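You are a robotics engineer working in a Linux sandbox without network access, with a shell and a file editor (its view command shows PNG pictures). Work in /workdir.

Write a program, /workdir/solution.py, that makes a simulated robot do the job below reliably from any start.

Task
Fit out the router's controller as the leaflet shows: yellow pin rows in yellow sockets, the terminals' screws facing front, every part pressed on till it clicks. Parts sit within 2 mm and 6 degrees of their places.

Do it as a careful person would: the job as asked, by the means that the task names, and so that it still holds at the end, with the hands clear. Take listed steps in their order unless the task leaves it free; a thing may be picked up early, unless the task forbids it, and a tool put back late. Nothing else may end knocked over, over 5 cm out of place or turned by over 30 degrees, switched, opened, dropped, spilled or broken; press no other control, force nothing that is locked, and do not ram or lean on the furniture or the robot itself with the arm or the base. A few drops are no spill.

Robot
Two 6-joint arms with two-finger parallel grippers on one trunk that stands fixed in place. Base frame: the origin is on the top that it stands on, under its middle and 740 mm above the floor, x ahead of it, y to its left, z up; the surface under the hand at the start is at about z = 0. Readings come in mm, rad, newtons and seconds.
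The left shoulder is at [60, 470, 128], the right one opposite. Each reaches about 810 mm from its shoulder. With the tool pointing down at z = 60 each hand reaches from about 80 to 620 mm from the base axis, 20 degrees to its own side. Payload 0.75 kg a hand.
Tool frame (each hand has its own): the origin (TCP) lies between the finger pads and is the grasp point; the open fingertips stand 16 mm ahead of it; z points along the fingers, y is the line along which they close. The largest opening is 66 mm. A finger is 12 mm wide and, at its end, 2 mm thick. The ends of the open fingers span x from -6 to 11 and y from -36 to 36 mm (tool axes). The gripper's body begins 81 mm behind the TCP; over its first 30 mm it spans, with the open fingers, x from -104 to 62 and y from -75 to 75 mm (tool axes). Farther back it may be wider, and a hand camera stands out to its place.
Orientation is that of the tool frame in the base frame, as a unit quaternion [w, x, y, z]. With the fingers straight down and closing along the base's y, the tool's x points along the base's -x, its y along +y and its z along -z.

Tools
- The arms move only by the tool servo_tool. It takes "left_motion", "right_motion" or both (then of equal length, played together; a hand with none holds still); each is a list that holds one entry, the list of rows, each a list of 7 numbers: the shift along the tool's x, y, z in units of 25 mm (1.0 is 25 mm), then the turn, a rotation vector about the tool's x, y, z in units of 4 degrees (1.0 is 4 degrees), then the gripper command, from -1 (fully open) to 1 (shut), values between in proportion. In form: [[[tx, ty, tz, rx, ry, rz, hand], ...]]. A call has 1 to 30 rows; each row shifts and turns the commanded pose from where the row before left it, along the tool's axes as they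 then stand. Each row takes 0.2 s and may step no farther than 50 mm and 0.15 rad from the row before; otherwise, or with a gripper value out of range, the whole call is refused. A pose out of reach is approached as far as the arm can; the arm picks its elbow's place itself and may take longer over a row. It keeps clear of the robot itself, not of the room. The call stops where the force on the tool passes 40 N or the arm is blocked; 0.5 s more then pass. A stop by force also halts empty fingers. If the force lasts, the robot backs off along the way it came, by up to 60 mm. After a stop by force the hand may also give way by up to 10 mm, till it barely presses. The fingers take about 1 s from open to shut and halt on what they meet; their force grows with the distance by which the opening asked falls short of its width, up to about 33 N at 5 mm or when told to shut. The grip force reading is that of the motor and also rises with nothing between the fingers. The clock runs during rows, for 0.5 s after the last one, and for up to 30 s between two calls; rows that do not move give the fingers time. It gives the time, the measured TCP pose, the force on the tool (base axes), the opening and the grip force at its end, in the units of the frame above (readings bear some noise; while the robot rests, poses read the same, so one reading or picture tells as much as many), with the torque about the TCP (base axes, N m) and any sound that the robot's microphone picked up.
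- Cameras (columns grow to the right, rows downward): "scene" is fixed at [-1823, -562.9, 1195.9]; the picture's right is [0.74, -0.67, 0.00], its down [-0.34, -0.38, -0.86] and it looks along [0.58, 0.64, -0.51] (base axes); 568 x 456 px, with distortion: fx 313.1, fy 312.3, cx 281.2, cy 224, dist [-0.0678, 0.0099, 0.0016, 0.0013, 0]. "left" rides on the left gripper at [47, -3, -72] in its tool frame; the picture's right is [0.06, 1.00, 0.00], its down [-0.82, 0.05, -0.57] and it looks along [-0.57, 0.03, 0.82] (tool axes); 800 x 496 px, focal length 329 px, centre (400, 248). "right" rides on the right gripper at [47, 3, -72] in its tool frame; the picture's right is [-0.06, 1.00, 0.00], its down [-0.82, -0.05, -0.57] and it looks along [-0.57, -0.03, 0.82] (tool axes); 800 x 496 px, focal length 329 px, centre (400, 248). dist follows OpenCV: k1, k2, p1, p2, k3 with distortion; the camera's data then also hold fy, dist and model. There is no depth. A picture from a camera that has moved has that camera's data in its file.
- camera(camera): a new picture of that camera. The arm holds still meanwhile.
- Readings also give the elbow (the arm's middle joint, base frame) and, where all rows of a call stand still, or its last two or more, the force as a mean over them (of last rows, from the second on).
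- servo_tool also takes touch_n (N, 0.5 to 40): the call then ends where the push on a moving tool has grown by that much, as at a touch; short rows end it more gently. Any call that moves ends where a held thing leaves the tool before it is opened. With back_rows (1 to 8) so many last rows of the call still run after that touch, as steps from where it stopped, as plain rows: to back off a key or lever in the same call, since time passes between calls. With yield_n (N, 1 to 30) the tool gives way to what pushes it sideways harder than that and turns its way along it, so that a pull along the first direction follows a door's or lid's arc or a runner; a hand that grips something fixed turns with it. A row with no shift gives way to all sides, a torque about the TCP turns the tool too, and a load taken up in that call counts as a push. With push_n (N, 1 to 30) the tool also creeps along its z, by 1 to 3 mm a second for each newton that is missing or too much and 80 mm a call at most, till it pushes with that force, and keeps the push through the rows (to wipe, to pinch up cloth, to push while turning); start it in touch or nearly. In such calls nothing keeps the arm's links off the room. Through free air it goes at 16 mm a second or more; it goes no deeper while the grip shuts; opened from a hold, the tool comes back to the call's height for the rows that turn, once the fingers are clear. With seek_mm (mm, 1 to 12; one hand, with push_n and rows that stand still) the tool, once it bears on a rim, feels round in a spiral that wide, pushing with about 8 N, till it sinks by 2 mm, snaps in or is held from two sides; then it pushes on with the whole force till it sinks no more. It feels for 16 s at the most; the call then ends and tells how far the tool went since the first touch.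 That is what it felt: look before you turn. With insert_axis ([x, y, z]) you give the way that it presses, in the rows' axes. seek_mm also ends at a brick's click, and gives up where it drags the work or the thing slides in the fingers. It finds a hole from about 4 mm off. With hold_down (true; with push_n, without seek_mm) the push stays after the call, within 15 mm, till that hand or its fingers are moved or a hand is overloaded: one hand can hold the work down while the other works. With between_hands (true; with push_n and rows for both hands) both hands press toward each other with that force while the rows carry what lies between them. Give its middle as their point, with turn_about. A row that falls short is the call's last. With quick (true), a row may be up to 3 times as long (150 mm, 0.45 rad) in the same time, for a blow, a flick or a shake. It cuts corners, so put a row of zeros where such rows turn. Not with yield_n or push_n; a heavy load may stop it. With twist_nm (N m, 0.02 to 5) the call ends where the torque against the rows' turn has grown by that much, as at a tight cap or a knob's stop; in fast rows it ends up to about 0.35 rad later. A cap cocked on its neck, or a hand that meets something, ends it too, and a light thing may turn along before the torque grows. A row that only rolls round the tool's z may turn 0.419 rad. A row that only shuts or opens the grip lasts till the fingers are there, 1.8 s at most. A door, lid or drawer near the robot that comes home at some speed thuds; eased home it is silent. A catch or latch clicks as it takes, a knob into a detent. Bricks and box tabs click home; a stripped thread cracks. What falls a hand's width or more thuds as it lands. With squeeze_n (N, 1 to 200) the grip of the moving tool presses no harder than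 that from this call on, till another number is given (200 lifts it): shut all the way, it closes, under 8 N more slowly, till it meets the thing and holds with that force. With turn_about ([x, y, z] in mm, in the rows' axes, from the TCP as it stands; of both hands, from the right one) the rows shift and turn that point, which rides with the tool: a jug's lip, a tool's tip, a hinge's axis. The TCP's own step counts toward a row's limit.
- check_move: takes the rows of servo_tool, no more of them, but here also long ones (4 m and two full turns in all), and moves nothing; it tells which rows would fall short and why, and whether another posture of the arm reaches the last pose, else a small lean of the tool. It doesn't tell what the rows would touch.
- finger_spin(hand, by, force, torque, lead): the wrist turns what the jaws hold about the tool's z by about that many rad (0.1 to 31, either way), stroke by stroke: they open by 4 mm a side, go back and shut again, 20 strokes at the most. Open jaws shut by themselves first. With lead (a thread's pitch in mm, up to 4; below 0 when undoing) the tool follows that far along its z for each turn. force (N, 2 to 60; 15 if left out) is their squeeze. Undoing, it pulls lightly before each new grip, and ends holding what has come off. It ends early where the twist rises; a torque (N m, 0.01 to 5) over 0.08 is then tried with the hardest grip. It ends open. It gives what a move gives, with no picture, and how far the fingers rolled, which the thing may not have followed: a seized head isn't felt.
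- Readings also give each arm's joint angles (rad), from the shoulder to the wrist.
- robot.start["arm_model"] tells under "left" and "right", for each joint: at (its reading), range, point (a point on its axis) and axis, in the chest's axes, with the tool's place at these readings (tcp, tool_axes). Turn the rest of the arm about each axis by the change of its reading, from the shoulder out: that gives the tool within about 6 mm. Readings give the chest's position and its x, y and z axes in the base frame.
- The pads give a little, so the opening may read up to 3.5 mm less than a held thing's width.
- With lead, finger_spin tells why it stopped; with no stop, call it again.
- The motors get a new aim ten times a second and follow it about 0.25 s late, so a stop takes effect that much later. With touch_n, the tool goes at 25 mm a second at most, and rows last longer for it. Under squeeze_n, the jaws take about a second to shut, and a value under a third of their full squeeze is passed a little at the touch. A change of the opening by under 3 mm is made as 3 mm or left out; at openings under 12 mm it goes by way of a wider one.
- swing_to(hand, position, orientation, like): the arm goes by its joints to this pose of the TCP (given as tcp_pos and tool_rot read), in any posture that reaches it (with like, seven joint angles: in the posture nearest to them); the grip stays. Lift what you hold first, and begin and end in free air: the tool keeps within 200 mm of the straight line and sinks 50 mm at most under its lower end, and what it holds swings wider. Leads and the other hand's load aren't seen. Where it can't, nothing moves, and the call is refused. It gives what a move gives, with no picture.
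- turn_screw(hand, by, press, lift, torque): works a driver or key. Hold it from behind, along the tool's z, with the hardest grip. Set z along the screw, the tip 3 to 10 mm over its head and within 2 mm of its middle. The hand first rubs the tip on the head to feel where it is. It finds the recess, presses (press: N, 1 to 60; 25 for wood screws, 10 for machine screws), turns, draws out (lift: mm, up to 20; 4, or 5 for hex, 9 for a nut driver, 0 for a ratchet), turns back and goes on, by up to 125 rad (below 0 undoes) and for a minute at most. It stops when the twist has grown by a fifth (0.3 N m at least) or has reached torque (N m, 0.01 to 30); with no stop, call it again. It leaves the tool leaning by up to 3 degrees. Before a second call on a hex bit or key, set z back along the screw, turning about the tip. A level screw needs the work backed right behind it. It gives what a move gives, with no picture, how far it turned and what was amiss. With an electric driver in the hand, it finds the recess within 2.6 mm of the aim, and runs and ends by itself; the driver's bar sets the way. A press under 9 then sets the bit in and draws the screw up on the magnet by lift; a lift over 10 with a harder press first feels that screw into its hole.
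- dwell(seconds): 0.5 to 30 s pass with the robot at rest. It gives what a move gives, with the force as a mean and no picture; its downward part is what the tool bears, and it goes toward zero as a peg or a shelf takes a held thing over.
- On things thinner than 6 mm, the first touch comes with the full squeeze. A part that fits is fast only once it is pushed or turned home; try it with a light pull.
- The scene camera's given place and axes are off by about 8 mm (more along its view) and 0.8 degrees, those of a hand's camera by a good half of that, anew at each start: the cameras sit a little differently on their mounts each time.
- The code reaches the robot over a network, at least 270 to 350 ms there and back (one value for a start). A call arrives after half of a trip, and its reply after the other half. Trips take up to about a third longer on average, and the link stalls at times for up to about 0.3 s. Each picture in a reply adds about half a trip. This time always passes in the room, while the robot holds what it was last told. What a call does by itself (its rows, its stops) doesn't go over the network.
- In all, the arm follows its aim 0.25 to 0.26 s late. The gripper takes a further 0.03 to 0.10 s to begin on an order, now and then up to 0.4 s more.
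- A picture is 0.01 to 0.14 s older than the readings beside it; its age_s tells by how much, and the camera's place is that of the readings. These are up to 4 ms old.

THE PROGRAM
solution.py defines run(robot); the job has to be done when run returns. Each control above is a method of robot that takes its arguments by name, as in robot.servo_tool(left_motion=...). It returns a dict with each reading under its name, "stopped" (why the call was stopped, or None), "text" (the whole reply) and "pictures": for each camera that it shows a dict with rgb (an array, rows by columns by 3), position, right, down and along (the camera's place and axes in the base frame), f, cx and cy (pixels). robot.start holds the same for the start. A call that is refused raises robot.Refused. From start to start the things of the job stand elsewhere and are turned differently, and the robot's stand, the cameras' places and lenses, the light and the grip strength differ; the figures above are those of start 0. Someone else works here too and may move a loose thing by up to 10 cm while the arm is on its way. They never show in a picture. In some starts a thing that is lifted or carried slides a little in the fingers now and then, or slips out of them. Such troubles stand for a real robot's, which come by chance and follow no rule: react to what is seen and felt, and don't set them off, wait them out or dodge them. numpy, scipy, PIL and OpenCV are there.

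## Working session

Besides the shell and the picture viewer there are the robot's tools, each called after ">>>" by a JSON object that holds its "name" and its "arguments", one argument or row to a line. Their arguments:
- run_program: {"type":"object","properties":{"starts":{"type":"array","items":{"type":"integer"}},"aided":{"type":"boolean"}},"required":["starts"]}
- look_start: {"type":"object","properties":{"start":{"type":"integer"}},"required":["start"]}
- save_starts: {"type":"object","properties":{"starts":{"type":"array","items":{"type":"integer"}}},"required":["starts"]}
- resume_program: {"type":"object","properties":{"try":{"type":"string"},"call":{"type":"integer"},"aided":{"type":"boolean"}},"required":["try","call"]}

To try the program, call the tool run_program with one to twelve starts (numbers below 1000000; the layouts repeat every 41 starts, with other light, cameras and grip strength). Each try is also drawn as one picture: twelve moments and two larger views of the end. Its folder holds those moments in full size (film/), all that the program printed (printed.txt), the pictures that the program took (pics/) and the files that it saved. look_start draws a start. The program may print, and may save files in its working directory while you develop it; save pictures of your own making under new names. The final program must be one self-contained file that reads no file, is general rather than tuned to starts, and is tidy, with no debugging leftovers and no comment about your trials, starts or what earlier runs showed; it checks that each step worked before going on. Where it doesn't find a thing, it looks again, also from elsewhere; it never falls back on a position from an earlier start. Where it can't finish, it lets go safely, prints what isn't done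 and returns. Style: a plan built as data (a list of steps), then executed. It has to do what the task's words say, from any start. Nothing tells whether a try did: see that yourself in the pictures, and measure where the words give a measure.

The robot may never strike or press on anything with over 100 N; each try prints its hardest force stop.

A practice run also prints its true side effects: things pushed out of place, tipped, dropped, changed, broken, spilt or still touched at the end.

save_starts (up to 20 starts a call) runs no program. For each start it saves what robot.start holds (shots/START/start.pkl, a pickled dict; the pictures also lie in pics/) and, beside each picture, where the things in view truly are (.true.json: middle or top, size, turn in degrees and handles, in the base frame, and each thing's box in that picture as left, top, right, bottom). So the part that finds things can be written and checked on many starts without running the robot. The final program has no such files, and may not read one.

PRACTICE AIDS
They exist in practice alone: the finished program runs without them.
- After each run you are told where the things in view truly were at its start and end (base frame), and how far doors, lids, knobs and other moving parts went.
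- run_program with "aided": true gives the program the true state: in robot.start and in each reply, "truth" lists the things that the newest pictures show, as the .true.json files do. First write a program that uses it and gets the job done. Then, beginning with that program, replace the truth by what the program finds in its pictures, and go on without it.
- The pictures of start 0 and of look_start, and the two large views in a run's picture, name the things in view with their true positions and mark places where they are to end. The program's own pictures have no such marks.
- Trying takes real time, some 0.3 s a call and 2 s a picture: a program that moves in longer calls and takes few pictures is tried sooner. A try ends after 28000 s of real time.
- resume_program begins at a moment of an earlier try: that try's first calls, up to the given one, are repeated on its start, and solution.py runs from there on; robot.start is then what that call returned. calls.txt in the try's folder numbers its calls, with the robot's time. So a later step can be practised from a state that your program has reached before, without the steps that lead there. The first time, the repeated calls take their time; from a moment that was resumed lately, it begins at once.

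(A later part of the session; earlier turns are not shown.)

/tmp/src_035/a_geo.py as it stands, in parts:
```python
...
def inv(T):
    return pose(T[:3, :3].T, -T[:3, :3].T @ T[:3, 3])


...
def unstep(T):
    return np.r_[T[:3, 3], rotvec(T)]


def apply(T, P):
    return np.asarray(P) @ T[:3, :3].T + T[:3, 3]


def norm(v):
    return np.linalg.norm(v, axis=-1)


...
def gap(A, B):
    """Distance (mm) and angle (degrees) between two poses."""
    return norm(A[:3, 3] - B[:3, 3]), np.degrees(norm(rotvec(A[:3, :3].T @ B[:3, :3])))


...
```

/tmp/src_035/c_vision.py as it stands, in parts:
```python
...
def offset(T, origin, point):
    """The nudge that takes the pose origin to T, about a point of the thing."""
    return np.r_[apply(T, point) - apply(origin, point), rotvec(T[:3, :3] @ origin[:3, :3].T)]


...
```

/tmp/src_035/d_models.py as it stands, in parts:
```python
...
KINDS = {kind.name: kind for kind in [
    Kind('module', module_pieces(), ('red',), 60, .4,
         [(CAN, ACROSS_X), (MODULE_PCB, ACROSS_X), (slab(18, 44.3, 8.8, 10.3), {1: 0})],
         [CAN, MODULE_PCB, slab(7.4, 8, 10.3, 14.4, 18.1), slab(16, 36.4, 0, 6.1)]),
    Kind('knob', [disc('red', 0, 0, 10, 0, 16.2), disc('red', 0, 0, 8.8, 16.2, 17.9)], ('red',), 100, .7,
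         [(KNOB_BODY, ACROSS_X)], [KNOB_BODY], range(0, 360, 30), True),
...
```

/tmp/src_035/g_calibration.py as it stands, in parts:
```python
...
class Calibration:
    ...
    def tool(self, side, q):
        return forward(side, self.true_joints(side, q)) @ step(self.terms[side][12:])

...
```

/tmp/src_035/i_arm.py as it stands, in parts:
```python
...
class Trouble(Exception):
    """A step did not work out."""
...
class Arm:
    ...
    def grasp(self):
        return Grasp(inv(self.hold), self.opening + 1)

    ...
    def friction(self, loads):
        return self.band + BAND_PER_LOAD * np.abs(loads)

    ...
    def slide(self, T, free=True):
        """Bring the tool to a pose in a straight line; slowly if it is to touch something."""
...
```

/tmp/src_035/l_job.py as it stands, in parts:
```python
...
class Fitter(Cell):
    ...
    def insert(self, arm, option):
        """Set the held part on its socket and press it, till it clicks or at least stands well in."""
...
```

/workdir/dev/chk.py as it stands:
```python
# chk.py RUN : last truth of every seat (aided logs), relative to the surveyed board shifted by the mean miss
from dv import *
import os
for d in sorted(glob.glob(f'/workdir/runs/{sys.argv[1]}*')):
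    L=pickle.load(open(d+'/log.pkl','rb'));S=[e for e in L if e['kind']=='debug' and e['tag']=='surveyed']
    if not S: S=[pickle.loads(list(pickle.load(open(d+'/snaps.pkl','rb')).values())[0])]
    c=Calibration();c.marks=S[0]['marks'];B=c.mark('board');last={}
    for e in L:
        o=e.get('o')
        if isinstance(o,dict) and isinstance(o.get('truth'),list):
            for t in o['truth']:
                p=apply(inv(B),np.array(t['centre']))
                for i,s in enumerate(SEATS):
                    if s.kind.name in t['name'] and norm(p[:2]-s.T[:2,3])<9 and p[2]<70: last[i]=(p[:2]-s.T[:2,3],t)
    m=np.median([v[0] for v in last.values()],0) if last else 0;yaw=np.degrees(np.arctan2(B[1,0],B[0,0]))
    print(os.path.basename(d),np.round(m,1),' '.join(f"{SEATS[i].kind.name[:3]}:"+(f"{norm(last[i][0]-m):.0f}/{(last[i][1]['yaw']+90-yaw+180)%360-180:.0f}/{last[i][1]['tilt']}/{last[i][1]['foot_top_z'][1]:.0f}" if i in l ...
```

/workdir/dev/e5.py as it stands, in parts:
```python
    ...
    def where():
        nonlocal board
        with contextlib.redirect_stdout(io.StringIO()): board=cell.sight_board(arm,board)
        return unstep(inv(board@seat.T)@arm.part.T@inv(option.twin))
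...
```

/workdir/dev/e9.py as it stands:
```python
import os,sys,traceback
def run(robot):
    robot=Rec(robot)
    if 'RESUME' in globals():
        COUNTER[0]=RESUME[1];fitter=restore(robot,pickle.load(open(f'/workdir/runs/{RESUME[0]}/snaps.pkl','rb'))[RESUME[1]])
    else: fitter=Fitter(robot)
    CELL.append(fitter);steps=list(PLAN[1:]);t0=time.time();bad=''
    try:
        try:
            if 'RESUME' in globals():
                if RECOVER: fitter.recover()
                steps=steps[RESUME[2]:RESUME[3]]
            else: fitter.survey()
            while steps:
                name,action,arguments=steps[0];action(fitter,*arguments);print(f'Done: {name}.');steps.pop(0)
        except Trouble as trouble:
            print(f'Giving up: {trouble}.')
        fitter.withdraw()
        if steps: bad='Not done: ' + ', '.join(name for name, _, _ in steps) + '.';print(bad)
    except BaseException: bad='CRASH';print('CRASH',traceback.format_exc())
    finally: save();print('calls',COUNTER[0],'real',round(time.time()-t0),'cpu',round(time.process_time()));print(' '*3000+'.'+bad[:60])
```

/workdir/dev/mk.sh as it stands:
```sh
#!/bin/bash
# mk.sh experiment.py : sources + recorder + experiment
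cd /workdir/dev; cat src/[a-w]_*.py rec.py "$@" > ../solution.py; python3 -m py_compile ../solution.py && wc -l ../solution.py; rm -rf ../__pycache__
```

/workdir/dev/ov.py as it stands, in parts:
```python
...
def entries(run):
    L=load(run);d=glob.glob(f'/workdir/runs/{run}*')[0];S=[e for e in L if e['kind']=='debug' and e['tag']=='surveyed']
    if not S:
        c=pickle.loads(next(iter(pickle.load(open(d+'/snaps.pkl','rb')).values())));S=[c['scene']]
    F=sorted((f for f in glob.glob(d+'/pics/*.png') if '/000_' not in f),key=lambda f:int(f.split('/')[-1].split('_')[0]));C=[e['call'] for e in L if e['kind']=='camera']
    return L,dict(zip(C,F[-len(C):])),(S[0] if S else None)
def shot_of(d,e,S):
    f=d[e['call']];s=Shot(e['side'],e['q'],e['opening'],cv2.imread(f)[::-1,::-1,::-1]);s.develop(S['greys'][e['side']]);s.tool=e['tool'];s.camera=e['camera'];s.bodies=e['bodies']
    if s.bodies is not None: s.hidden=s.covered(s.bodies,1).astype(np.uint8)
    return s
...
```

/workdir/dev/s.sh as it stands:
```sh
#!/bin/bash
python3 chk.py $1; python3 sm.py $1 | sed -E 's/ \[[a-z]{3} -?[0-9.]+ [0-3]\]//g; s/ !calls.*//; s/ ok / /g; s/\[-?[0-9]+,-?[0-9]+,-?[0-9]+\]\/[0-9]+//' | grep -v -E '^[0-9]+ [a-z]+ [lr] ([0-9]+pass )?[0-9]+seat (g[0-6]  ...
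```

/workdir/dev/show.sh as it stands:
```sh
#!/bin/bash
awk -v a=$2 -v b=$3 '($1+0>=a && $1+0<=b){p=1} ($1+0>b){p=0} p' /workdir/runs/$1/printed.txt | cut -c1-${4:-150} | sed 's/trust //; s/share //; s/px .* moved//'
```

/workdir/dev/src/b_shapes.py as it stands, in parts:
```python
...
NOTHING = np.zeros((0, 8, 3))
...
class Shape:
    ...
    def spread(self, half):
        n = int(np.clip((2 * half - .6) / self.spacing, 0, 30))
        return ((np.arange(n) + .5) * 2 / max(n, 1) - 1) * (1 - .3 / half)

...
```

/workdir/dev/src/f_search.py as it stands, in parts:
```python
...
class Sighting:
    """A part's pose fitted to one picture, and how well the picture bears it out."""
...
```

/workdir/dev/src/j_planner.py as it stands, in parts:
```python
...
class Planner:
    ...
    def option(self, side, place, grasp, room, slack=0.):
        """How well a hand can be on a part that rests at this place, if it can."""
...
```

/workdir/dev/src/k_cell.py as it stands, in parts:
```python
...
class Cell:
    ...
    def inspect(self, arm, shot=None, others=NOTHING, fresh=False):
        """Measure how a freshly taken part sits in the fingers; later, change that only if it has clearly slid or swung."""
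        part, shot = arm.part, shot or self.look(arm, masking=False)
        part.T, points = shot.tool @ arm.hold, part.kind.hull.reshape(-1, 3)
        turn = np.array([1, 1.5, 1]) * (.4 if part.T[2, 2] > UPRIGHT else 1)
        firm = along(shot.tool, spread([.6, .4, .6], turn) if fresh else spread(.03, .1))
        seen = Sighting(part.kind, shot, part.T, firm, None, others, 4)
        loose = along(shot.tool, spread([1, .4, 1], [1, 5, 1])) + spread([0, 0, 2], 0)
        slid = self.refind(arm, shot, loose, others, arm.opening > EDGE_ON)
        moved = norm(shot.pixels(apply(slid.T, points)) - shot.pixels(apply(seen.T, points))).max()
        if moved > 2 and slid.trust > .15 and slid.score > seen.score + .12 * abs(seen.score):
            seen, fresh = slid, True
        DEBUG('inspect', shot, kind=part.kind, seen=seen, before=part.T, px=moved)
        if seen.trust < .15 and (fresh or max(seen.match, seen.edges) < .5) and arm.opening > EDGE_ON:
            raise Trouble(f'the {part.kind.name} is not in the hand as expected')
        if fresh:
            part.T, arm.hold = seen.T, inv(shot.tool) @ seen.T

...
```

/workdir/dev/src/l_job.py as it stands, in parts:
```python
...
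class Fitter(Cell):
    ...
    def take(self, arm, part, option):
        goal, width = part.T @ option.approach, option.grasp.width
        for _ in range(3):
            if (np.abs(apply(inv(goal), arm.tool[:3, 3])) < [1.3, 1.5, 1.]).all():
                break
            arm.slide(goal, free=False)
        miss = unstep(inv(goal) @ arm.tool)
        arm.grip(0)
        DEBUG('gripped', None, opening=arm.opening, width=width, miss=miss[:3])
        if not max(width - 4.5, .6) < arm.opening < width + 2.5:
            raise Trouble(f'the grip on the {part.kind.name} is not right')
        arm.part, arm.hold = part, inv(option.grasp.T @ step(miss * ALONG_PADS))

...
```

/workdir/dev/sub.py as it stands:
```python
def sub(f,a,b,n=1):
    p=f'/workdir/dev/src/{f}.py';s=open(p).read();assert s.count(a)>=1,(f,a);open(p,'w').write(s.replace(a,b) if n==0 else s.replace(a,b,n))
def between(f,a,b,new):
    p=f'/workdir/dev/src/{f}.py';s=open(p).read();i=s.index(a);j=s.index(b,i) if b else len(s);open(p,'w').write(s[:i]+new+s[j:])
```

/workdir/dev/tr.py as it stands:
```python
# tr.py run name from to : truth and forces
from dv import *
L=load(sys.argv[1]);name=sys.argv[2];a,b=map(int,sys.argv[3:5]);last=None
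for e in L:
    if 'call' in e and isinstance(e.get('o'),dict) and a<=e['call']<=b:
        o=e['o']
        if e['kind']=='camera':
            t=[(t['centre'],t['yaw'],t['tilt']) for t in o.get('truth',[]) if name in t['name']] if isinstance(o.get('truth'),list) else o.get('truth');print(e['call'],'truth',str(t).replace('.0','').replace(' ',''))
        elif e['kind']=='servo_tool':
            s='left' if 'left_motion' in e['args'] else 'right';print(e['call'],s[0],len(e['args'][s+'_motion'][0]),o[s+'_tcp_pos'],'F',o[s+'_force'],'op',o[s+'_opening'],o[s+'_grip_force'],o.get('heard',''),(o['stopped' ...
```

View /tmp/v/o.png

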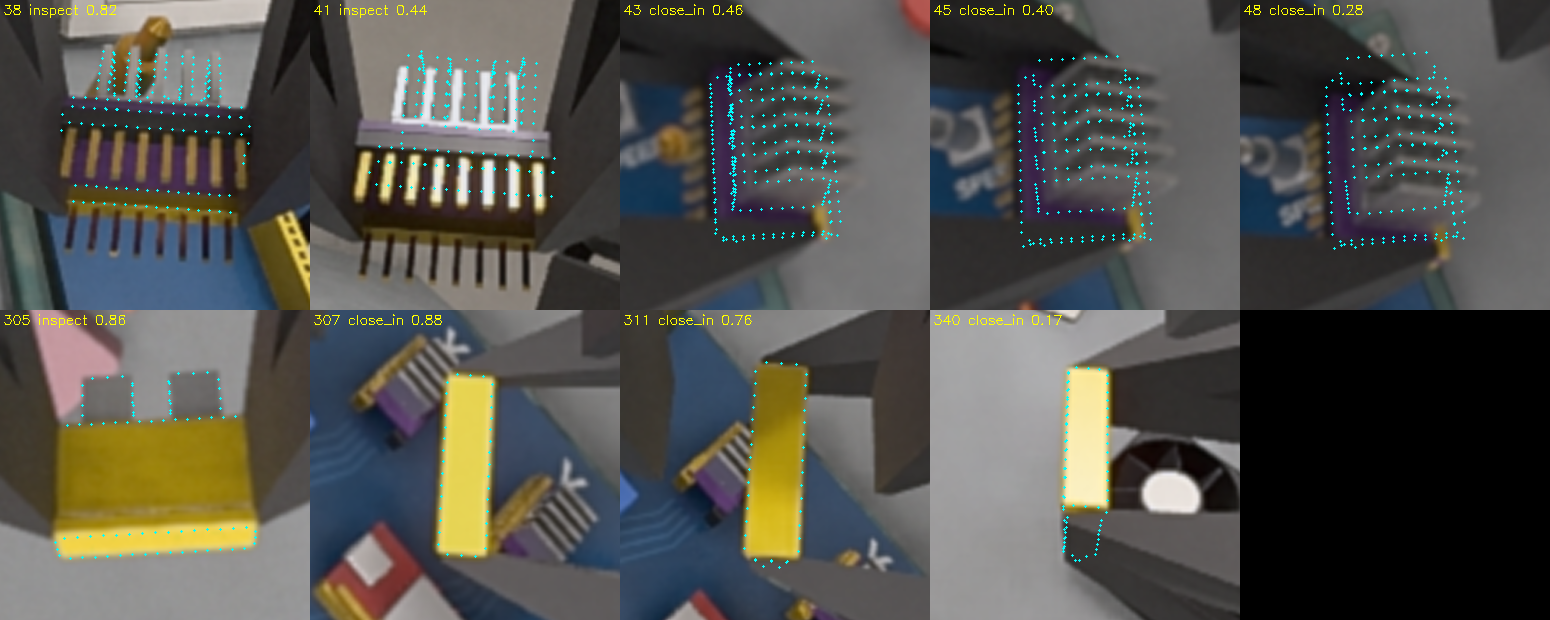

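```bash
cd /workdir/dev; export OMP_NUM_THREADS=1 OPENBLAS_NUM_THREADS=1; cat > t96.py <<'E'
from ov import *
O={}
for r in sorted(glob.glob('/workdir/runs/0[23][4689]_*/log.pkl')):
    run=r.split('/')[-2]
    if run<'026': continue
    LL,d,S=entries(run);L=[e for e in LL if e['kind']=='debug'];truth={e['call']:e['o'].get('truth') for e in LL if e['kind']=='camera'}
    for i,e in enumerate(L):
        if e['tag']=='gripped':
            F=[];j=i-1
            while L[j]['tag']=='follow' and not L[j]['free']: F.insert(0,L[j]);j-=1
            for n,f in enumerate(F): O.setdefault(n,[]).append(np.where(f['sense']!=0,f['miss']*f['sense']*1e3,np.nan))
        if e['tag']=='inspect':
            mm,deg=gap(e['T'],e['before']);prev=[x['tag'] for x in L[:i] if x['tag'] in('gripped','inspect')][-1]
            if (prev=='inspect' and (deg>2 or mm>1)) or deg>8:
                s=shot_of(d,e,S);k=KINDS[e['name']];a=Sighting(k,s,e['before'],spread(.03,.1),None,NOTHING,4);b=Sighting(k,s,e['T'],spread(.03,.1),None,NOTHING,4)
                x=offset(e['T'],e['before'],k.shape.middle);x=np.r_[x[:3]@s.tool[:3,:3],np.degrees(x[3:]@s.tool[:3,:3])]
                tt=[t['tilt'] for t in truth[e['call']] or [] if e['name'] in t['name'] and norm(np.array(t['centre'])-apply(e['T'],k.shape.middle))<25]
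                tl=lambda T:np.degrees(np.arccos(np.clip(T[2,2],-1,1)))
                print(run[1:3],run[9:],e['call'],e['name'][:5],prev[0],'x%.1f y%.1f z%.1f r%.0f'%(*x[:3],x[4]),'| e %.2f %.2f m %.2f %.2f s %.2f'%(a.edges,b.edges,a.match,b.match,b.score/max(a.score,1)),'| tilt %.0f %.0f'%(tl(e['before']),tl(e['T'])),*tt)
for n in O: print(n,len(O[n]),np.nanpercentile(O[n],[20,50,80],axis=0)[:,:3].T.round(1).tolist())
E
python3 t96.py 2>&1 | tail -60
```

```text
26 14 57 drive i x-1.4 y-0.1 z1.1 r-1 | e 0.31 0.85 m 1.00 1.00 s 1.58 | tilt 0 1 1
26 14 256 relay i x0.1 y0.0 z1.2 r1 | e 0.40 0.83 m 0.77 0.81 s 1.30 | tilt 0 1 1
26 14 283 fuse i x1.0 y-0.0 z0.4 r6 | e 0.36 0.87 m 1.00 1.00 s 1.50 | tilt 22 17 20
26 14 380 motor i x-0.3 y0.0 z3.0 r-0 | e 0.40 0.84 m 0.97 1.00 s 1.42 | tilt 0 0 0
26 16 139 drive i x-0.2 y0.0 z0.6 r-3 | e 0.40 0.81 m 1.00 1.00 s 1.24 | tilt 68 71 69
26 16 221 relay i x-0.2 y0.0 z1.7 r-1 | e 0.57 0.86 m 0.85 0.95 s 1.26 | tilt 27 27 28
26 16 247 relay i x0.4 y-0.0 z0.0 r4 | e 0.38 0.61 m 0.71 0.73 s 1.17 | tilt 1 4 3
26 16 250 relay i x0.5 y0.0 z-0.1 r3 | e 0.43 0.74 m 0.80 0.82 s 1.21 | tilt 1 3 2
26 16 277 fuse i x0.5 y-0.1 z1.2 r5 | e 0.34 0.78 m 1.00 1.00 s 1.37 | tilt 22 27 22
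26 16 348 motor i x1.2 y0.0 z1.0 r-2 | e 0.26 0.78 m 1.00 1.00 s 1.58 | tilt 23 25 23
26 16 391 motor i x-1.7 y0.1 z1.2 r-5 | e 0.28 0.84 m 1.00 1.00 s 1.45 | tilt 30 34 32
26 17 58 drive i x2.4 y-0.1 z2.5 r1 | e 0.47 0.77 m 1.00 1.00 s 2.09 | tilt 0 1 2
26 17 584 knob i x0.2 y-0.1 z3.1 r1 | e 0.12 0.62 m 1.00 1.00 s 1.60 | tilt 0 2 1
26 19 130 drive i x1.1 y-0.2 z1.8 r-1 | e 0.36 0.63 m 1.00 1.00 s 1.50 | tilt 45 44 48
26 19 144 drive i x-0.3 y-0.0 z2.5 r-0 | e 0.34 0.83 m 1.00 1.00 s 1.83 | tilt 0 0 0
26 19 204 relay i x-0.7 y-0.1 z0.7 r2 | e 0.55 0.86 m 0.89 0.89 s 1.17 | tilt 22 21 21
26 19 425 power i x0.3 y0.0 z-0.2 r-3 | e 0.55 0.77 m 1.00 1.00 s 1.14 | tilt 22 25 23
Traceback (most recent call last):
  File "/workdir/dev/t96.py", line 6, in <module>
    LL,d,S=entries(run);L=[e for e in LL if e['kind']=='debug'];truth={e['call']:e['o'].get('truth') for e in LL if e['kind']=='camera'}
           ~~~~~~~^^^^^
  File "/workdir/dev/ov.py", line 6, in entries
    c=pickle.loads(next(iter(pickle.load(open(d+'/snaps.pkl','rb')).values())));S=[c['scene']]
                   ~~~~^^^^^^^^^^^^^^^^^^^^^^^^^^^^^^^^^^^^^^^^^^^^^^^^^^^^^^^
StopIteration
```

```bash
cd /workdir/dev; export OMP_NUM_THREADS=1 OPENBLAS_NUM_THREADS=1; sed -i "s/if run<'026': continue/if run[:3] not in('029','034','036','038'): continue/" t96.py; python3 t96.py > /tmp/a.txt 2>&1; wc -l /tmp/a.txt; tail -3 /tmp/a.txt; head -n -3 /tmp/a.txt | awk '{r=substr($9,2)+0; if (r>6||r<-6|| $13-$12<.2) print}'
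```

```text
54 /tmp/a.txt
0 90 [[-1.2, 0.3, 1.5], [-2.9, -1.0, 1.5], [-4.6, -1.5, 1.1]]
1 47 [[0.1, 0.9, 1.8], [-2.2, 0.9, 2.7], [-2.8, -0.1, 1.9]]
2 29 [[0.1, 0.7, 1.9], [-3.3, 1.2, 3.2], [-2.1, 0.7, 1.9]]
29 42 129 drive i x-0.0 y0.1 z1.2 r5 | e 0.54 0.72 m 1.00 1.00 s 1.17 | tilt 91 90 89
29 47 177 drive i x1.2 y0.2 z0.7 r15 | e 0.40 0.74 m 0.00 0.45 s 501.49 | tilt 1 15 11
29 49 412 motor i x1.2 y-0.2 z-1.3 r1 | e 0.59 0.71 m 1.00 1.00 s 1.10 | tilt 0 1 1
34 55 518 motor i x7.2 y0.1 z-5.1 r48 | e 0.14 0.82 m 0.81 1.00 s 4.41 | tilt 1 48 48
34 84 174 modul i x-0.6 y0.1 z0.6 r-2 | e 0.63 0.77 m 0.82 0.88 s 1.13 | tilt 0 2 2
34 84 433 power i x-0.5 y0.1 z1.7 r1 | e 0.62 0.77 m 1.00 1.00 s 1.12 | tilt 0 2 1
36 21 256 relay i x1.7 y-0.1 z1.0 r2 | e 0.68 0.36 m 0.46 0.42 s 0.77 | tilt 0 3 1
36 21 258 relay i x1.0 y-0.1 z0.5 r0 | e 0.73 0.38 m 0.49 0.48 s 0.81 | tilt 0 0 1
36 21 260 relay i x1.8 y0.0 z0.1 r-3 | e 0.77 0.53 m 0.46 0.43 s 0.82 | tilt 0 3 1
36 21 281 relay i x2.2 y-0.1 z0.2 r-1 | e 0.52 0.47 m 0.48 0.41 s 0.84 | tilt 0 1 1
36 21 283 relay i x2.1 y-0.0 z-0.7 r-3 | e 0.51 0.44 m 0.47 0.40 s 0.84 | tilt 0 2 1
36 21 285 relay i x2.3 y-0.1 z0.4 r0 | e 0.51 0.49 m 0.47 0.38 s 0.81 | tilt 0 0 1
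36 21 287 relay i x2.1 y-0.1 z0.2 r-1 | e 0.58 0.50 m 0.49 0.41 s 0.81 | tilt 0 1 1
38 61 39 drive i x0.2 y-0.0 z1.5 r-3 | e 0.56 0.70 m 1.00 1.00 s 1.29 | tilt 91 91 90
38 65 223 modul i x1.2 y-0.2 z-2.1 r7 | e 0.18 0.67 m 1.00 1.00 s 1.43 | tilt 1 7 6
38 65 230 modul i x0.6 y0.0 z-1.3 r1 | e 0.49 0.67 m 1.00 1.00 s 1.12 | tilt 0 2 1
38 66 41 drive i x-1.3 y-1.6 z-1.0 r-36 | e 0.52 0.44 m 0.61 1.00 s 1.83 | tilt 45 16 45
```

```bash
cd /workdir/dev; cat > ed_tmp.py <<'E'
from sub import *
sub('k_cell','''moved > 2 and slid.trust > .15 and slid.score''','''moved > 2 and slid.edges > seen.edges + .05 and slid.score''')
sub('l_job','''        goal, width = part.T @ option.approach, option.grasp.width
        for _ in range(3):
            if (np.abs(apply(inv(goal), arm.tool[:3, 3])) < [1.3, 1.5, 1.]).all():
                break
            arm.slide(goal, free=False)
        miss = unstep(inv(goal) @ arm.tool)
''','''        """Close the fingers on a part, once they are in their place; a move that overshoots shows less friction."""
        goal, width = part.T @ option.approach, option.grasp.width
        miss = unstep(inv(goal) @ arm.tool)
        for _ in range(4):
            if (np.abs(miss[:3]) < [1.3, 1.5, 1.]).all():
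                break
            arm.slide(goal, free=False)
            before, miss = miss, unstep(inv(goal) @ arm.tool)
            if before[:3] @ miss[:3] < 0:
                arm.band[1:3] *= .75
        if arm.partner.part and miss[2] < -3:
            raise Trouble(f'the fingers have stopped short of the {part.kind.name}')
''')
E
python3 ed_tmp.py; ./mk.sh e9.py
```

```text
2360 ../solution.py
```

>>> {"name": "run_program", "arguments": {
  "starts": [62,66,83,85,86,87],
  "aided": true
}}

```text
start 62: the program ran to its end; ended at 1469 s after 607 calls; force stops 0; side effects: none; picture: runs/039_start62/film.png
truly, at the start (base frame, mm): stepper driver middle [308.0, 157.0, 11.0], turned 74.0 degrees; stepper driver middle [390.0, 89.0, 11.0], turned -176.0 degrees; processor module middle [493.0, 360.0, 8.0], turned -140.0 degrees; fuse middle [289.0, 30.0, 12.0], turned -47.0 degrees; motor terminal middle [287.0, 250.0, 16.0], turned 134.0 degrees; motor terminal middle [332.0, 287.0, 21.0], turned -82.0 degrees; motor terminal middle [238.0, 270.0, 21.0], turned -74.0 degrees; power terminal middle [231.0, 229.0, 21.0], turned -84.0 degrees; cover middle [88.0, -154.0, 8.0], turned 23.0 degrees; fan middle [273.0, -248.0, 14.0], turned 11.0 degrees; speed knob middle [360.0, 28.0, 9.0], turned -158.0 degrees; heel post middle [335.0, -530.0, 31.0], turned -90.0 degrees; heel post middle [335.0, -590.0, 31.0], turned -90.0 degrees; clamping leaflet middle [534.0, -810.0, 133.0], turned -90.0 degrees
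truly, at the end (base frame, mm): motor terminal middle [217.0, 30.0, 22.0], turned -90.0 degrees; power terminal middle [217.0, -16.0, 22.0], turned -89.0 degrees; cover middle [283.0, 50.0, 50.0], turned -90.0 degrees; fan middle [283.0, 50.0, 59.0], turned -89.0 degrees; speed knob middle [262.0, -24.0, 55.0], turned -177.0 degrees; stop pin middle [280.0, -508.0, 26.0], turned -90.0 degrees; rest button middle [225.0, -508.0, 21.0], turned -90.0 degrees; heel post middle [335.0, -530.0, 31.0], turned -90.0 degrees; stop pin middle [280.0, -560.0, 26.0], turned -90.0 degrees; rest button middle [225.0, -560.0, 21.0], turned -90.0 degrees; heel post middle [335.0, -590.0, 31.0], turned -90.0 degrees; stop pin middle [280.0, -612.0, 26.0], turned -90.0 degrees; rest button middle [225.0, -612.0, 21.0], turned -90.0 degrees
                                                                                                                                                                                                                                                                                                                                                                                                                                                                                                                                                                                                                                                                                                                                                                                                                                                                                                                                                                                                                                                                                                                                                                                                                                                                                                                                                                                                                                                                                                                                                                                                                          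                                                                                                                                                                                                                                                                                                                                                                                                                                                                                                                                                                                                                                                                                                                                                                                                                                                                                                                                                                        .

start 66: the program ran to its end; ended at 1578 s after 694 calls; force stops 0; side effects: none; picture: runs/039_start66/film.png
truly, at the start (base frame, mm): stepper driver middle [368.0, 286.0, 17.0], turned 39.0 degrees; stepper driver middle [421.0, 388.0, 11.0], turned 148.0 degrees; stepper driver middle [342.0, 153.0, 14.0], turned 68.0 degrees; fuse middle [459.0, 321.0, 2.0], turned 122.0 degrees; motor terminal middle [352.0, 344.0, 21.0], turned -75.0 degrees; motor terminal middle [303.0, 281.0, 21.0], turned -115.0 degrees; motor terminal middle [278.0, 231.0, 21.0], turned -87.0 degrees; cover middle [164.0, -272.0, 8.0], turned -101.0 degrees; fan middle [203.0, -93.0, 14.0], turned -71.0 degrees; heel post middle [385.0, -530.0, 31.0], turned -90.0 degrees; stop pin middle [330.0, -560.0, 26.0], turned -90.0 degrees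; heel post middle [385.0, -590.0, 31.0], turned -90.0 degrees; stop pin middle [330.0, -612.0, 26.0], turned -90.0 degrees; clamping leaflet middle [584.0, -810.0, 133.0], turned -90.0 degrees
truly, at the end (base frame, mm): motor terminal middle [267.0, 30.0, 22.0], turned -89.0 degrees; motor terminal middle [267.0, 74.0, 22.0], turned -88.0 degrees; cover middle [333.0, 50.0, 50.0], turned -90.0 degrees; fan middle [333.0, 50.0, 60.0], turned -89.0 degrees; speed knob middle [312.0, -24.0, 55.0], turned -170.0 degrees; rest button middle [275.0, -508.0, 21.0], turned -90.0 degrees; stop pin middle [330.0, -508.0, 26.0], turned -90.0 degrees; heel post middle [385.0, -530.0, 31.0], turned -90.0 degrees; rest button middle [275.0, -560.0, 21.0], turned -90.0 degrees; stop pin middle [330.0, -560.0, 26.0], turned -90.0 degrees; heel post middle [385.0, -590.0, 31.0], turned -90.0 degrees; rest button middle [275.0, -612.0, 21.0], turned -90.0 degrees; stop pin middle [330.0, -612.0, 26.0], turned -90.0 degrees
                                                                                                                                                                                                                                                                                                                                                                                                                                                                                                                                                                                                                                                                                                                                                                                                                                                                                                                                                                                                                                                                                                                                                                                                                                                                                                                                                                                                                         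                                                                                                                                                                                                                                                                                                                                                                                                                                                                                                                                                                                                                                                                                                                                                                                                                                                                                                                                                                                                                                                                                                                                                                         .

start 83: the program ran to its end; ended at 1377 s after 586 calls; force stops 0; side effects: none; picture: runs/039_start83/film.png
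truly, at the start (base frame, mm): stepper driver middle [318.0, 17.0, 7.0], turned 100.0 degrees; stepper driver middle [278.0, 238.0, 11.0], turned -100.0 degrees; processor module middle [324.0, 157.0, 18.0], turned -39.0 degrees; fuse middle [299.0, 301.0, 2.0], turned 44.0 degrees; motor terminal middle [276.0, 134.0, 21.0], turned -81.0 degrees; motor terminal middle [322.0, 105.0, 21.0], turned -117.0 degrees; cover middle [97.0, -255.0, 8.0], turned 147.0 degrees; fan middle [319.0, -274.0, 14.0], turned -85.0 degrees; speed knob middle [400.0, -179.0, 9.0], turned -1.0 degrees; controller leaflet middle [550.0, -163.0, 133.0], turned -86.0 degrees
truly, at the end (base frame, mm): stepper driver middle [301.0, -146.0, 23.0], turned -89.0 degrees; processor module middle [262.0, -91.0, 20.0], turned -90.0 degrees; motor terminal middle [217.0, -32.0, 22.0], turned -89.0 degrees; motor terminal middle [217.0, -76.0, 22.0], turned -90.0 degrees; motor terminal middle [217.0, -120.0, 22.0], turned -90.0 degrees; power terminal middle [217.0, -166.0, 22.0], turned -90.0 degrees; cover middle [283.0, -100.0, 50.0], turned -90.0 degrees; fan middle [283.0, -100.0, 59.0], turned -89.0 degrees; speed knob middle [262.0, -174.0, 55.0], turned -61.0 degrees; stop pin middle [280.0, -658.0, 26.0], turned -90.0 degrees; rest button middle [225.0, -658.0, 21.0], turned -90.0 degrees; heel post middle [335.0, -680.0, 31.0], turned -90.0 degrees; controller leaflet middle [550.0, -163.0, 133.0], turned -86.0 degrees; stop pin middle [280.0, -710.0, 26.0], turned -90.0 degrees; rest button middle [225.0, -710.0, 21.0], turned -90.0 degrees; heel post middle [335.0, -740.0, 31.0], turned -90.0 degrees
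                                                                                                                                                                                                                                                                                                                                                                                                                                                                                                                                                                                                                                                                                                                                                                                                                                                                                                                                                                                                                                                                                                                                                                                                                                                                                                                                                                                                                                                                                                                                                                                                                                                                                                                                                                                                                                                                                                                                                                                                                                                                                                                                                                                                                                                                                                                                                                                                                                                                                                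                                                                                                  .

start 85: the program ran to its end; ended at 1297 s after 553 calls; force stops 0; side effects: none; picture: runs/039_start85/film.png
truly, at the start (base frame, mm): stepper driver middle [435.0, 281.0, 11.0], turned 24.0 degrees; processor module middle [345.0, 264.0, 18.0], turned 5.0 degrees; relay middle [417.0, 310.0, 8.0], turned -107.0 degrees; fuse middle [318.0, 354.0, 2.0], turned 91.0 degrees; motor terminal middle [254.0, 245.0, 21.0], turned -123.0 degrees; motor terminal middle [310.0, 208.0, 21.0], turned -85.0 degrees; motor terminal middle [268.0, 198.0, 21.0], turned -89.0 degrees; cover middle [184.0, -283.0, 8.0], turned -137.0 degrees; fan middle [364.0, -118.0, 14.0], turned 148.0 degrees; speed knob middle [319.0, -379.0, 9.0], turned -51.0 degrees; controller leaflet middle [528.0, 5.0, 133.0], turned -89.0 degrees
truly, at the end (base frame, mm): processor module middle [262.0, 9.0, 20.0], turned -90.0 degrees; relay middle [262.0, 66.0, 24.0], turned 91.0 degrees; fuse middle [262.0, -42.0, 21.0], turned 91.0 degrees; motor terminal middle [217.0, 24.0, 22.0], turned -90.0 degrees; motor terminal middle [217.0, 68.0, 22.0], turned -90.0 degrees; motor terminal middle [217.0, -20.0, 22.0], turned -90.0 degrees; power terminal middle [217.0, -66.0, 22.0], turned -90.0 degrees; cover middle [283.0, 0.0, 50.0], turned -90.0 degrees; fan middle [283.0, 0.0, 59.0], turned 91.0 degrees; stop pin middle [280.0, -558.0, 26.0], turned -90.0 degrees; rest button middle [225.0, -558.0, 21.0], turned -90.0 degrees; heel post middle [335.0, -580.0, 31.0], turned -90.0 degrees; stop pin middle [280.0, -610.0, 26.0], turned -90.0 degrees; rest button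 middle [225.0, -610.0, 21.0], turned -90.0 degrees; heel post middle [335.0, -640.0, 31.0], turned -90.0 degrees; stop pin middle [280.0, -662.0, 26.0], turned -90.0 degrees
                                                                                                                                                                                                                                                                                                                                                                                                                                                                                                                                                                                                                                                                                                                                                                                                                                                                                                                                                                                                                                                                                                                                                                                                                                                                                                                                                                                                                                                                                                                                                                                                                                                                                                                                                                                                                                                                                                                                                                                                                                                                                                                                                                                                                                                                                                                 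                                                                                                                                                                                                                                                                                 .

start 86: the program ran to its end; ended at 1424 s after 617 calls; force stops 0; side effects: none; picture: runs/039_start86/film.png
truly, at the start (base frame, mm): stepper driver middle [423.0, -96.0, 11.0], turned 53.0 degrees; processor module middle [198.0, 355.0, 8.0], turned 166.0 degrees; fuse middle [395.0, -185.0, 2.0], turned 91.0 degrees; motor terminal middle [255.0, 159.0, 21.0], turned -69.0 degrees; motor terminal middle [240.0, 233.0, 21.0], turned -60.0 degrees; motor terminal middle [298.0, 156.0, 21.0], turned -66.0 degrees; power terminal middle [238.0, -47.0, 16.0], turned 127.0 degrees; cover middle [81.0, -170.0, 8.0], turned 147.0 degrees; fan middle [258.0, -272.0, 14.0], turned 131.0 degrees; speed knob middle [423.0, -320.0, 9.0], turned -128.0 degrees; controller leaflet middle [559.0, -33.0, 133.0], turned -96.0 degrees
truly, at the end (base frame, mm): stepper driver middle [301.0, -4.0, 23.0], turned -88.0 degrees; stepper driver middle [301.0, -96.0, 23.0], turned -90.0 degrees; stepper driver middle [301.0, -50.0, 23.0], turned -89.0 degrees; cover middle [283.0, -50.0, 50.0], turned -90.0 degrees; fan middle [283.0, -50.0, 59.0], turned -179.0 degrees; speed knob middle [262.0, -124.0, 55.0], turned -96.0 degrees; stop pin middle [280.0, -608.0, 26.0], turned -90.0 degrees; rest button middle [225.0, -608.0, 21.0], turned -90.0 degrees; heel post middle [335.0, -630.0, 31.0], turned -90.0 degrees; stop pin middle [280.0, -660.0, 26.0], turned -90.0 degrees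; rest button middle [225.0, -660.0, 21.0], turned -90.0 degrees; heel post middle [335.0, -690.0, 31.0], turned -90.0 degrees; stop pin middle [280.0, -712.0, 26.0], turned -90.0 degrees; rest button middle [225.0, -712.0, 21.0], turned -90.0 degrees
                                                                                                                                                                                                                                                                                                                                                                                                                                                                                                                                                                                                                                                                                                                                                                                                                                                                                                                                                                                                                                                                                                                                                                                                                                                                                                                                                                                                                                                                                                                                                                                                                                                                                                                                                                                                                                                                                                                                                                                                                                                                                                                                                                                                                                    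                                                                                                                                                                                                                                                                                                                                                              .

start 87: the program ran to its end; ended at 1508 s after 637 calls; force stops 0; side effects: none; picture: runs/039_start87/film.png
truly, at the start (base frame, mm): stepper driver middle [364.0, 150.0, 17.0], turned 163.0 degrees; processor module middle [430.0, -107.0, 8.0], turned -72.0 degrees; fuse middle [309.0, -278.0, 2.0], turned 39.0 degrees; motor terminal middle [301.0, 92.0, 21.0], turned -106.0 degrees; motor terminal middle [277.0, 159.0, 21.0], turned -110.0 degrees; cover middle [276.0, -411.0, 8.0], turned -132.0 degrees; fan middle [402.0, -247.0, 14.0], turned 14.0 degrees; speed knob middle [460.0, -396.0, 9.0], turned -51.0 degrees; controller leaflet middle [600.0, -98.0, 133.0], turned -92.0 degrees
truly, at the end (base frame, mm): processor module middle [312.0, -92.0, 20.0], turned -89.0 degrees; relay middle [312.0, -34.0, 24.0], turned 90.0 degrees; fuse middle [312.0, -140.0, 21.0], turned -87.0 degrees; motor terminal middle [267.0, -32.0, 22.0], turned -90.0 degrees; motor terminal middle [267.0, -120.0, 22.0], turned -89.0 degrees; motor terminal middle [267.0, -76.0, 22.0], turned -89.0 degrees; power terminal middle [267.0, -166.0, 22.0], turned -89.0 degrees; cover middle [333.0, -100.0, 50.0], turned -90.0 degrees; fan middle [333.0, -100.0, 59.0], turned 1.0 degrees; speed knob middle [312.0, -174.0, 55.0], turned -130.0 degrees; rest button middle [275.0, -658.0, 21.0], turned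 -90.0 degrees; stop pin middle [330.0, -658.0, 26.0], turned -90.0 degrees; heel post middle [385.0, -680.0, 31.0], turned -90.0 degrees; rest button middle [275.0, -710.0, 21.0], turned -90.0 degrees; stop pin middle [330.0, -710.0, 26.0], turned -90.0 degrees; heel post middle [385.0, -740.0, 31.0], turned -90.0 degrees
                                                                                                                                                                                                                                                                                                                                                                                                                                                                                                                                                                                                                                                                                                                                                                                                                                                                                                                                                                                                                                                                                                                                                                                                                                                                                                                                                                                                                                                                                                                                                                                                                                                                                                                                                                                                                                                                                                                                                                                                                                                                                                                                                           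                                                                                                                                                                                                                                                                                                                                                                                                                                       .
```

```bash
cd /workdir/dev; ./s.sh 039
```

```text
039_start62 [3.8 0.6] dri:0/1/1/34 dri:0/0/0/34 dri:0/0/1/34 mod:1/1/0/28 rel:0/-179/1/36 fus:1/1/1/31 mot:0/0/0/33 mot:0/1/0/33 mot:0/0/0/33 pow:0/1/0/33 cov:0/0/0/57 fan:0/1/1/74 kno:0/-87/0/64
039_start66 [-1.1 -1. ] dri:0/1/1/34 dri:0/2/0/34 dri:0/2/0/34 mod:1/1/0/28 rel:0/2/2/36 fus:0/-0/0/31 mot:0/-0/0/33 mot:0/2/0/33 mot:0/1/0/33 pow:0/-0/0/33 cov:0/-0/0/57 fan:0/1/1/74 kno:0/-80/0/64
039_start83 [-3.8  0.3] dri:0/0/0/34 dri:0/0/0/34 dri:0/1/0/34 mod:1/0/1/28 rel:0/-179/1/36 fus:0/2/1/31 mot:0/1/0/33 mot:0/0/0/33 mot:0/0/0/33 pow:0/0/0/33 cov:0/0/0/57 fan:0/1/1/74 kno:0/29/0/64
039_start85 [-4.3 -2.4] dri:0/-0/2/35 dri:0/1/0/34 dri:0/-0/0/34 mod:1/-0/1/28 rel:0/-179/1/36 fus:1/-179/0/31 mot:0/-0/0/33 mot:0/-0/0/33 mot:0/-0/0/33 pow:0/-0/0/33 cov:0/-0/0/57 fan:0/-179/0/74 kno:0/10/0/64
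039_start86 [-0.5 -0.2] dri:1/2/1/34 dri:0/1/1/34 dri:1/-0/0/34 mod:0/1/2/29 rel:1/-178/0/36 fus:1/180/0/31 mot:1/-0/0/33 mot:0/-0/0/33 mot:0/-0/0/33 pow:1/2/0/33 cov:0/-0/0/57 fan:0/-89/0/73 kno:1/-6/0/64
039_start87 [-5.7 -1.9] dri:0/1/0/34 dri:0/-0/0/34 dri:0/-0/1/34 mod:0/1/0/28 rel:0/180/1/36 fus:1/3/1/31 mot:0/-0/0/33 mot:0/1/0/33 mot:0/1/0/33 pow:0/1/0/33 cov:0/-0/0/57 fan:0/91/0/73 kno:0/-40/0/64
== 039_start62;28 fuse l !grip on fuse is not right.;39 fuse l 48put;56 driver l !left arm was held up.;198 module l 206seat g3 F23  !relay is not where it was. ?;231 relay l 239pass !grip on relay is not right. 253pass 270seat g3 F16 
== 039_start66;137 driver l 145pass !driver is not as expected. 153pass 170seat g6 F16 ;226 relay l 234pass 248seat g20 F19 ;570 cover r 578seat g9 F23 
== 039_start83;200 power r 209put;519 fan r 527seat g3 F23  [fan 1.1 5]
== 039_start85;402 power l 411seat g3 F13  [mod -0.2 4]
== 039_start86;28 driver l 36pass 52seat g4 F19  !driver is not where it was.;175 power l 185put;509 cover r 518seat g4 F23  !fan is not where it was. !fan is not where it was. !fan is not where it was.
== 039_start87;75 driver l !driver is not in hand as expected. 89pass !driver is not as expected. 97pass !driver is not as expected. 106pass !driver is not as expected. 116put;173 driver l 182pass 200seat g3 F19  [dri -0.4 4];301 fuse r 314pass 330seat g4 F16  [fus 0.2 5] [fus 0.7 6] 360tamp;
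```

```bash
cd /workdir/dev; export OMP_NUM_THREADS=1 OPENBLAS_NUM_THREADS=1; ./show.sh 039_start87 75 117 130 | grep -v -E "board edges"; ./show.sh 039_start86 528 575 130 | grep -E "examine|search|Back|PICK" | cut -c1-60; python3 tr.py 039_start86 fan 520 575 | grep truth | cut -d' ' -f2- | uniq -c; ./show.sh 039_start66 248 330 130 | grep -E "gauge|pressed" | cut -c1-70 | head -50; python3 ov.py 039_start87 c310 75 81 83 84 85 86 87 88 89 91 92 93 94 95
```

```text
75 examine driver 0.88 1.00 moved [0.1, -1.1, -0.9, 0.8, 1.3, -6.7]
75 PICK driver side left cost 3.08 at [231.0, -173.0, 10.0] tilt 179.61 width 20.3 opening 34.3 lean 29.76
79 close_in driver 0.50 1.00 moved [0.7, -0.1, -1.3, 0.1, -0.2, -0.1]
81 close_in driver 0.73 1.00 moved [-1.1, 0.0, -0.7, 0.5, 0.2, -0.9]
85 gripped opening 19.5 width 20.3 miss [-0.55, 0.88, -0.66]
87 inspect driver 0.00 0.89  [0.0, 0.0, 0.0, 0.0, 0.0, 0.0]
Backing off: the driver is not in the hand as expected.
89 inspect driver 0.00 0.89  [0.0, 0.0, 0.0, 0.0, 0.0, 0.0]
89 PASS driver side right cost 0.3 width 11.1 opening 25.1
92 inspect driver 0.24 0.92  [4.7, -0.1, 2.4, 0.1, 61.2, 0.1]
95 close_in driver 0.07 1.00 moved [1.0, 15.0, -0.1, 0.2, -0.1, -0.1]
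Backing off: the driver is not as expected.
97 inspect driver 0.21 0.92  [0.0, 0.0, 0.0, 0.0, -0.0, 0.0]
97 PASS driver side right cost 0.3 width 11.1 opening 25.1
102 inspect driver 0.12 0.92  [0.0, -0.0, 0.0, 0.0, -0.0, -0.0]
104 close_in driver 0.19 1.00 moved [-15.4, 9.0, -4.9, 1.2, 0.0, 0.4]
Backing off: the driver is not as expected.
106 inspect driver 0.12 0.92  [0.0, 0.0, 0.0, 0.0, -0.0, -0.0]
106 PASS driver side right cost 1.73 width 14.2 opening 28.2
111 inspect driver 0.24 0.92  [-0.0, 0.0, -0.0, 0.0, 0.0, 0.0]
113 close_in driver 0.17 1.00 moved [16.7, -14.0, -1.9, 0.1, -0.6, 0.3]
Backing off: the driver is not as expected.
116 inspect driver 0.64 0.88  [-3.5, 0.0, -2.3, -0.0, -48.8, -0.1]
116 PUT driver side left place [150.0, 0.0, 22.0, 156.6, 88.7, 0.0]
545 examine fan 0.86 1.00 moved [-2.2, -1.4, 4.2, 0.4, 0.3, 
Backing off: the fan is not where it was.
547 examine fan 0.88 1.00 moved [0.3, 0.3, -0.2, 0.2, 0.1, -
Backing off: the fan is not where it was.
549 examine fan 0.87 1.00 moved [0.1, 0.2, -0.3, 0.3, 0.2, 0
Backing off: the fan is not where it was.
551 examine fan 0.92 1.00 moved [-0.2, -0.3, 0.1, -0.1, -0.0
551 PICK fan side right cost 0.21 at [261.0, -274.0, 11.0] t
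     11 truth [([258,-272,14],131,0)]
      1 truth [([259,-274,52],131,0)]
      1 truth [([283,-48,96],-180,0)]
      1 truth [([282,-51,78],180,0)]
      1 truth [([282,-50,71],-180,0)]
250 gauge miss [-1.12, 0.93, 25.97] worst 1.53 tilt 0.07
252 gauge miss [1.04, 0.2, 12.12] worst 1.06 tilt 0.16
255 gauge miss [0.4, -1.48, 6.13] worst 1.56 tilt 0.03
258 gauge miss [-0.75, 1.57, 5.08] worst 1.76 tilt 0.06
261 gauge miss [-0.43, 1.23, 3.0] worst 1.34 tilt 0.1
262 pressed force 9 clicks 0 z 48.21
263 pressed force 9 clicks 0 z 48.19
264 pressed force 13 clicks 0 z 48.09
265 pressed force 16 clicks 0 z 47.99
266 pressed force 19 clicks 0 z 45.89
267 pressed force 19 clicks 0 z 45.76
268 pressed force 23 clicks 0 z 45.67
270 gauge miss [-1.69, 2.7, -1.43] worst 3.59 tilt 0.27
276 gauge miss [-0.92, 3.0, 11.7] worst 3.19 tilt 0.18
280 gauge miss [1.58, -0.1, 5.64] worst 1.63 tilt 0.1
284 gauge miss [1.09, -0.21, 5.01] worst 1.13 tilt 0.37
288 gauge miss [-0.28, -1.37, 6.17] worst 1.46 tilt 0.06
292 gauge miss [-1.32, 0.29, 5.97] worst 1.44 tilt 0.03
296 gauge miss [-1.65, -0.06, 5.91] worst 1.66 tilt 0.06
300 gauge miss [0.22, 1.23, 5.07] worst 1.25 tilt 0.08
301 pressed force 9 clicks 0 z 48.39
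304 gauge miss [-2.11, 3.08, 0.87] worst 3.76 tilt 1.18
307 gauge miss [-1.62, 1.03, 14.2] worst 1.94 tilt 0.01
311 gauge miss [-0.44, 2.14, 3.95] worst 2.22 tilt 0.06
315 gauge miss [0.56, 1.85, 6.08] worst 1.93 tilt 0.16
319 gauge miss [1.19, -0.34, 5.85] worst 1.28 tilt 0.87
323 gauge miss [-1.07, 2.13, 4.12] worst 2.41 tilt 0.07
327 gauge miss [0.57, -0.11, 7.15] worst 0.63 tilt 1.09
328 pressed force 9 clicks 0 z 53.5
329 pressed force 9 clicks 0 z 53.39
330 pressed force 13 clicks 0 z 53.15
```

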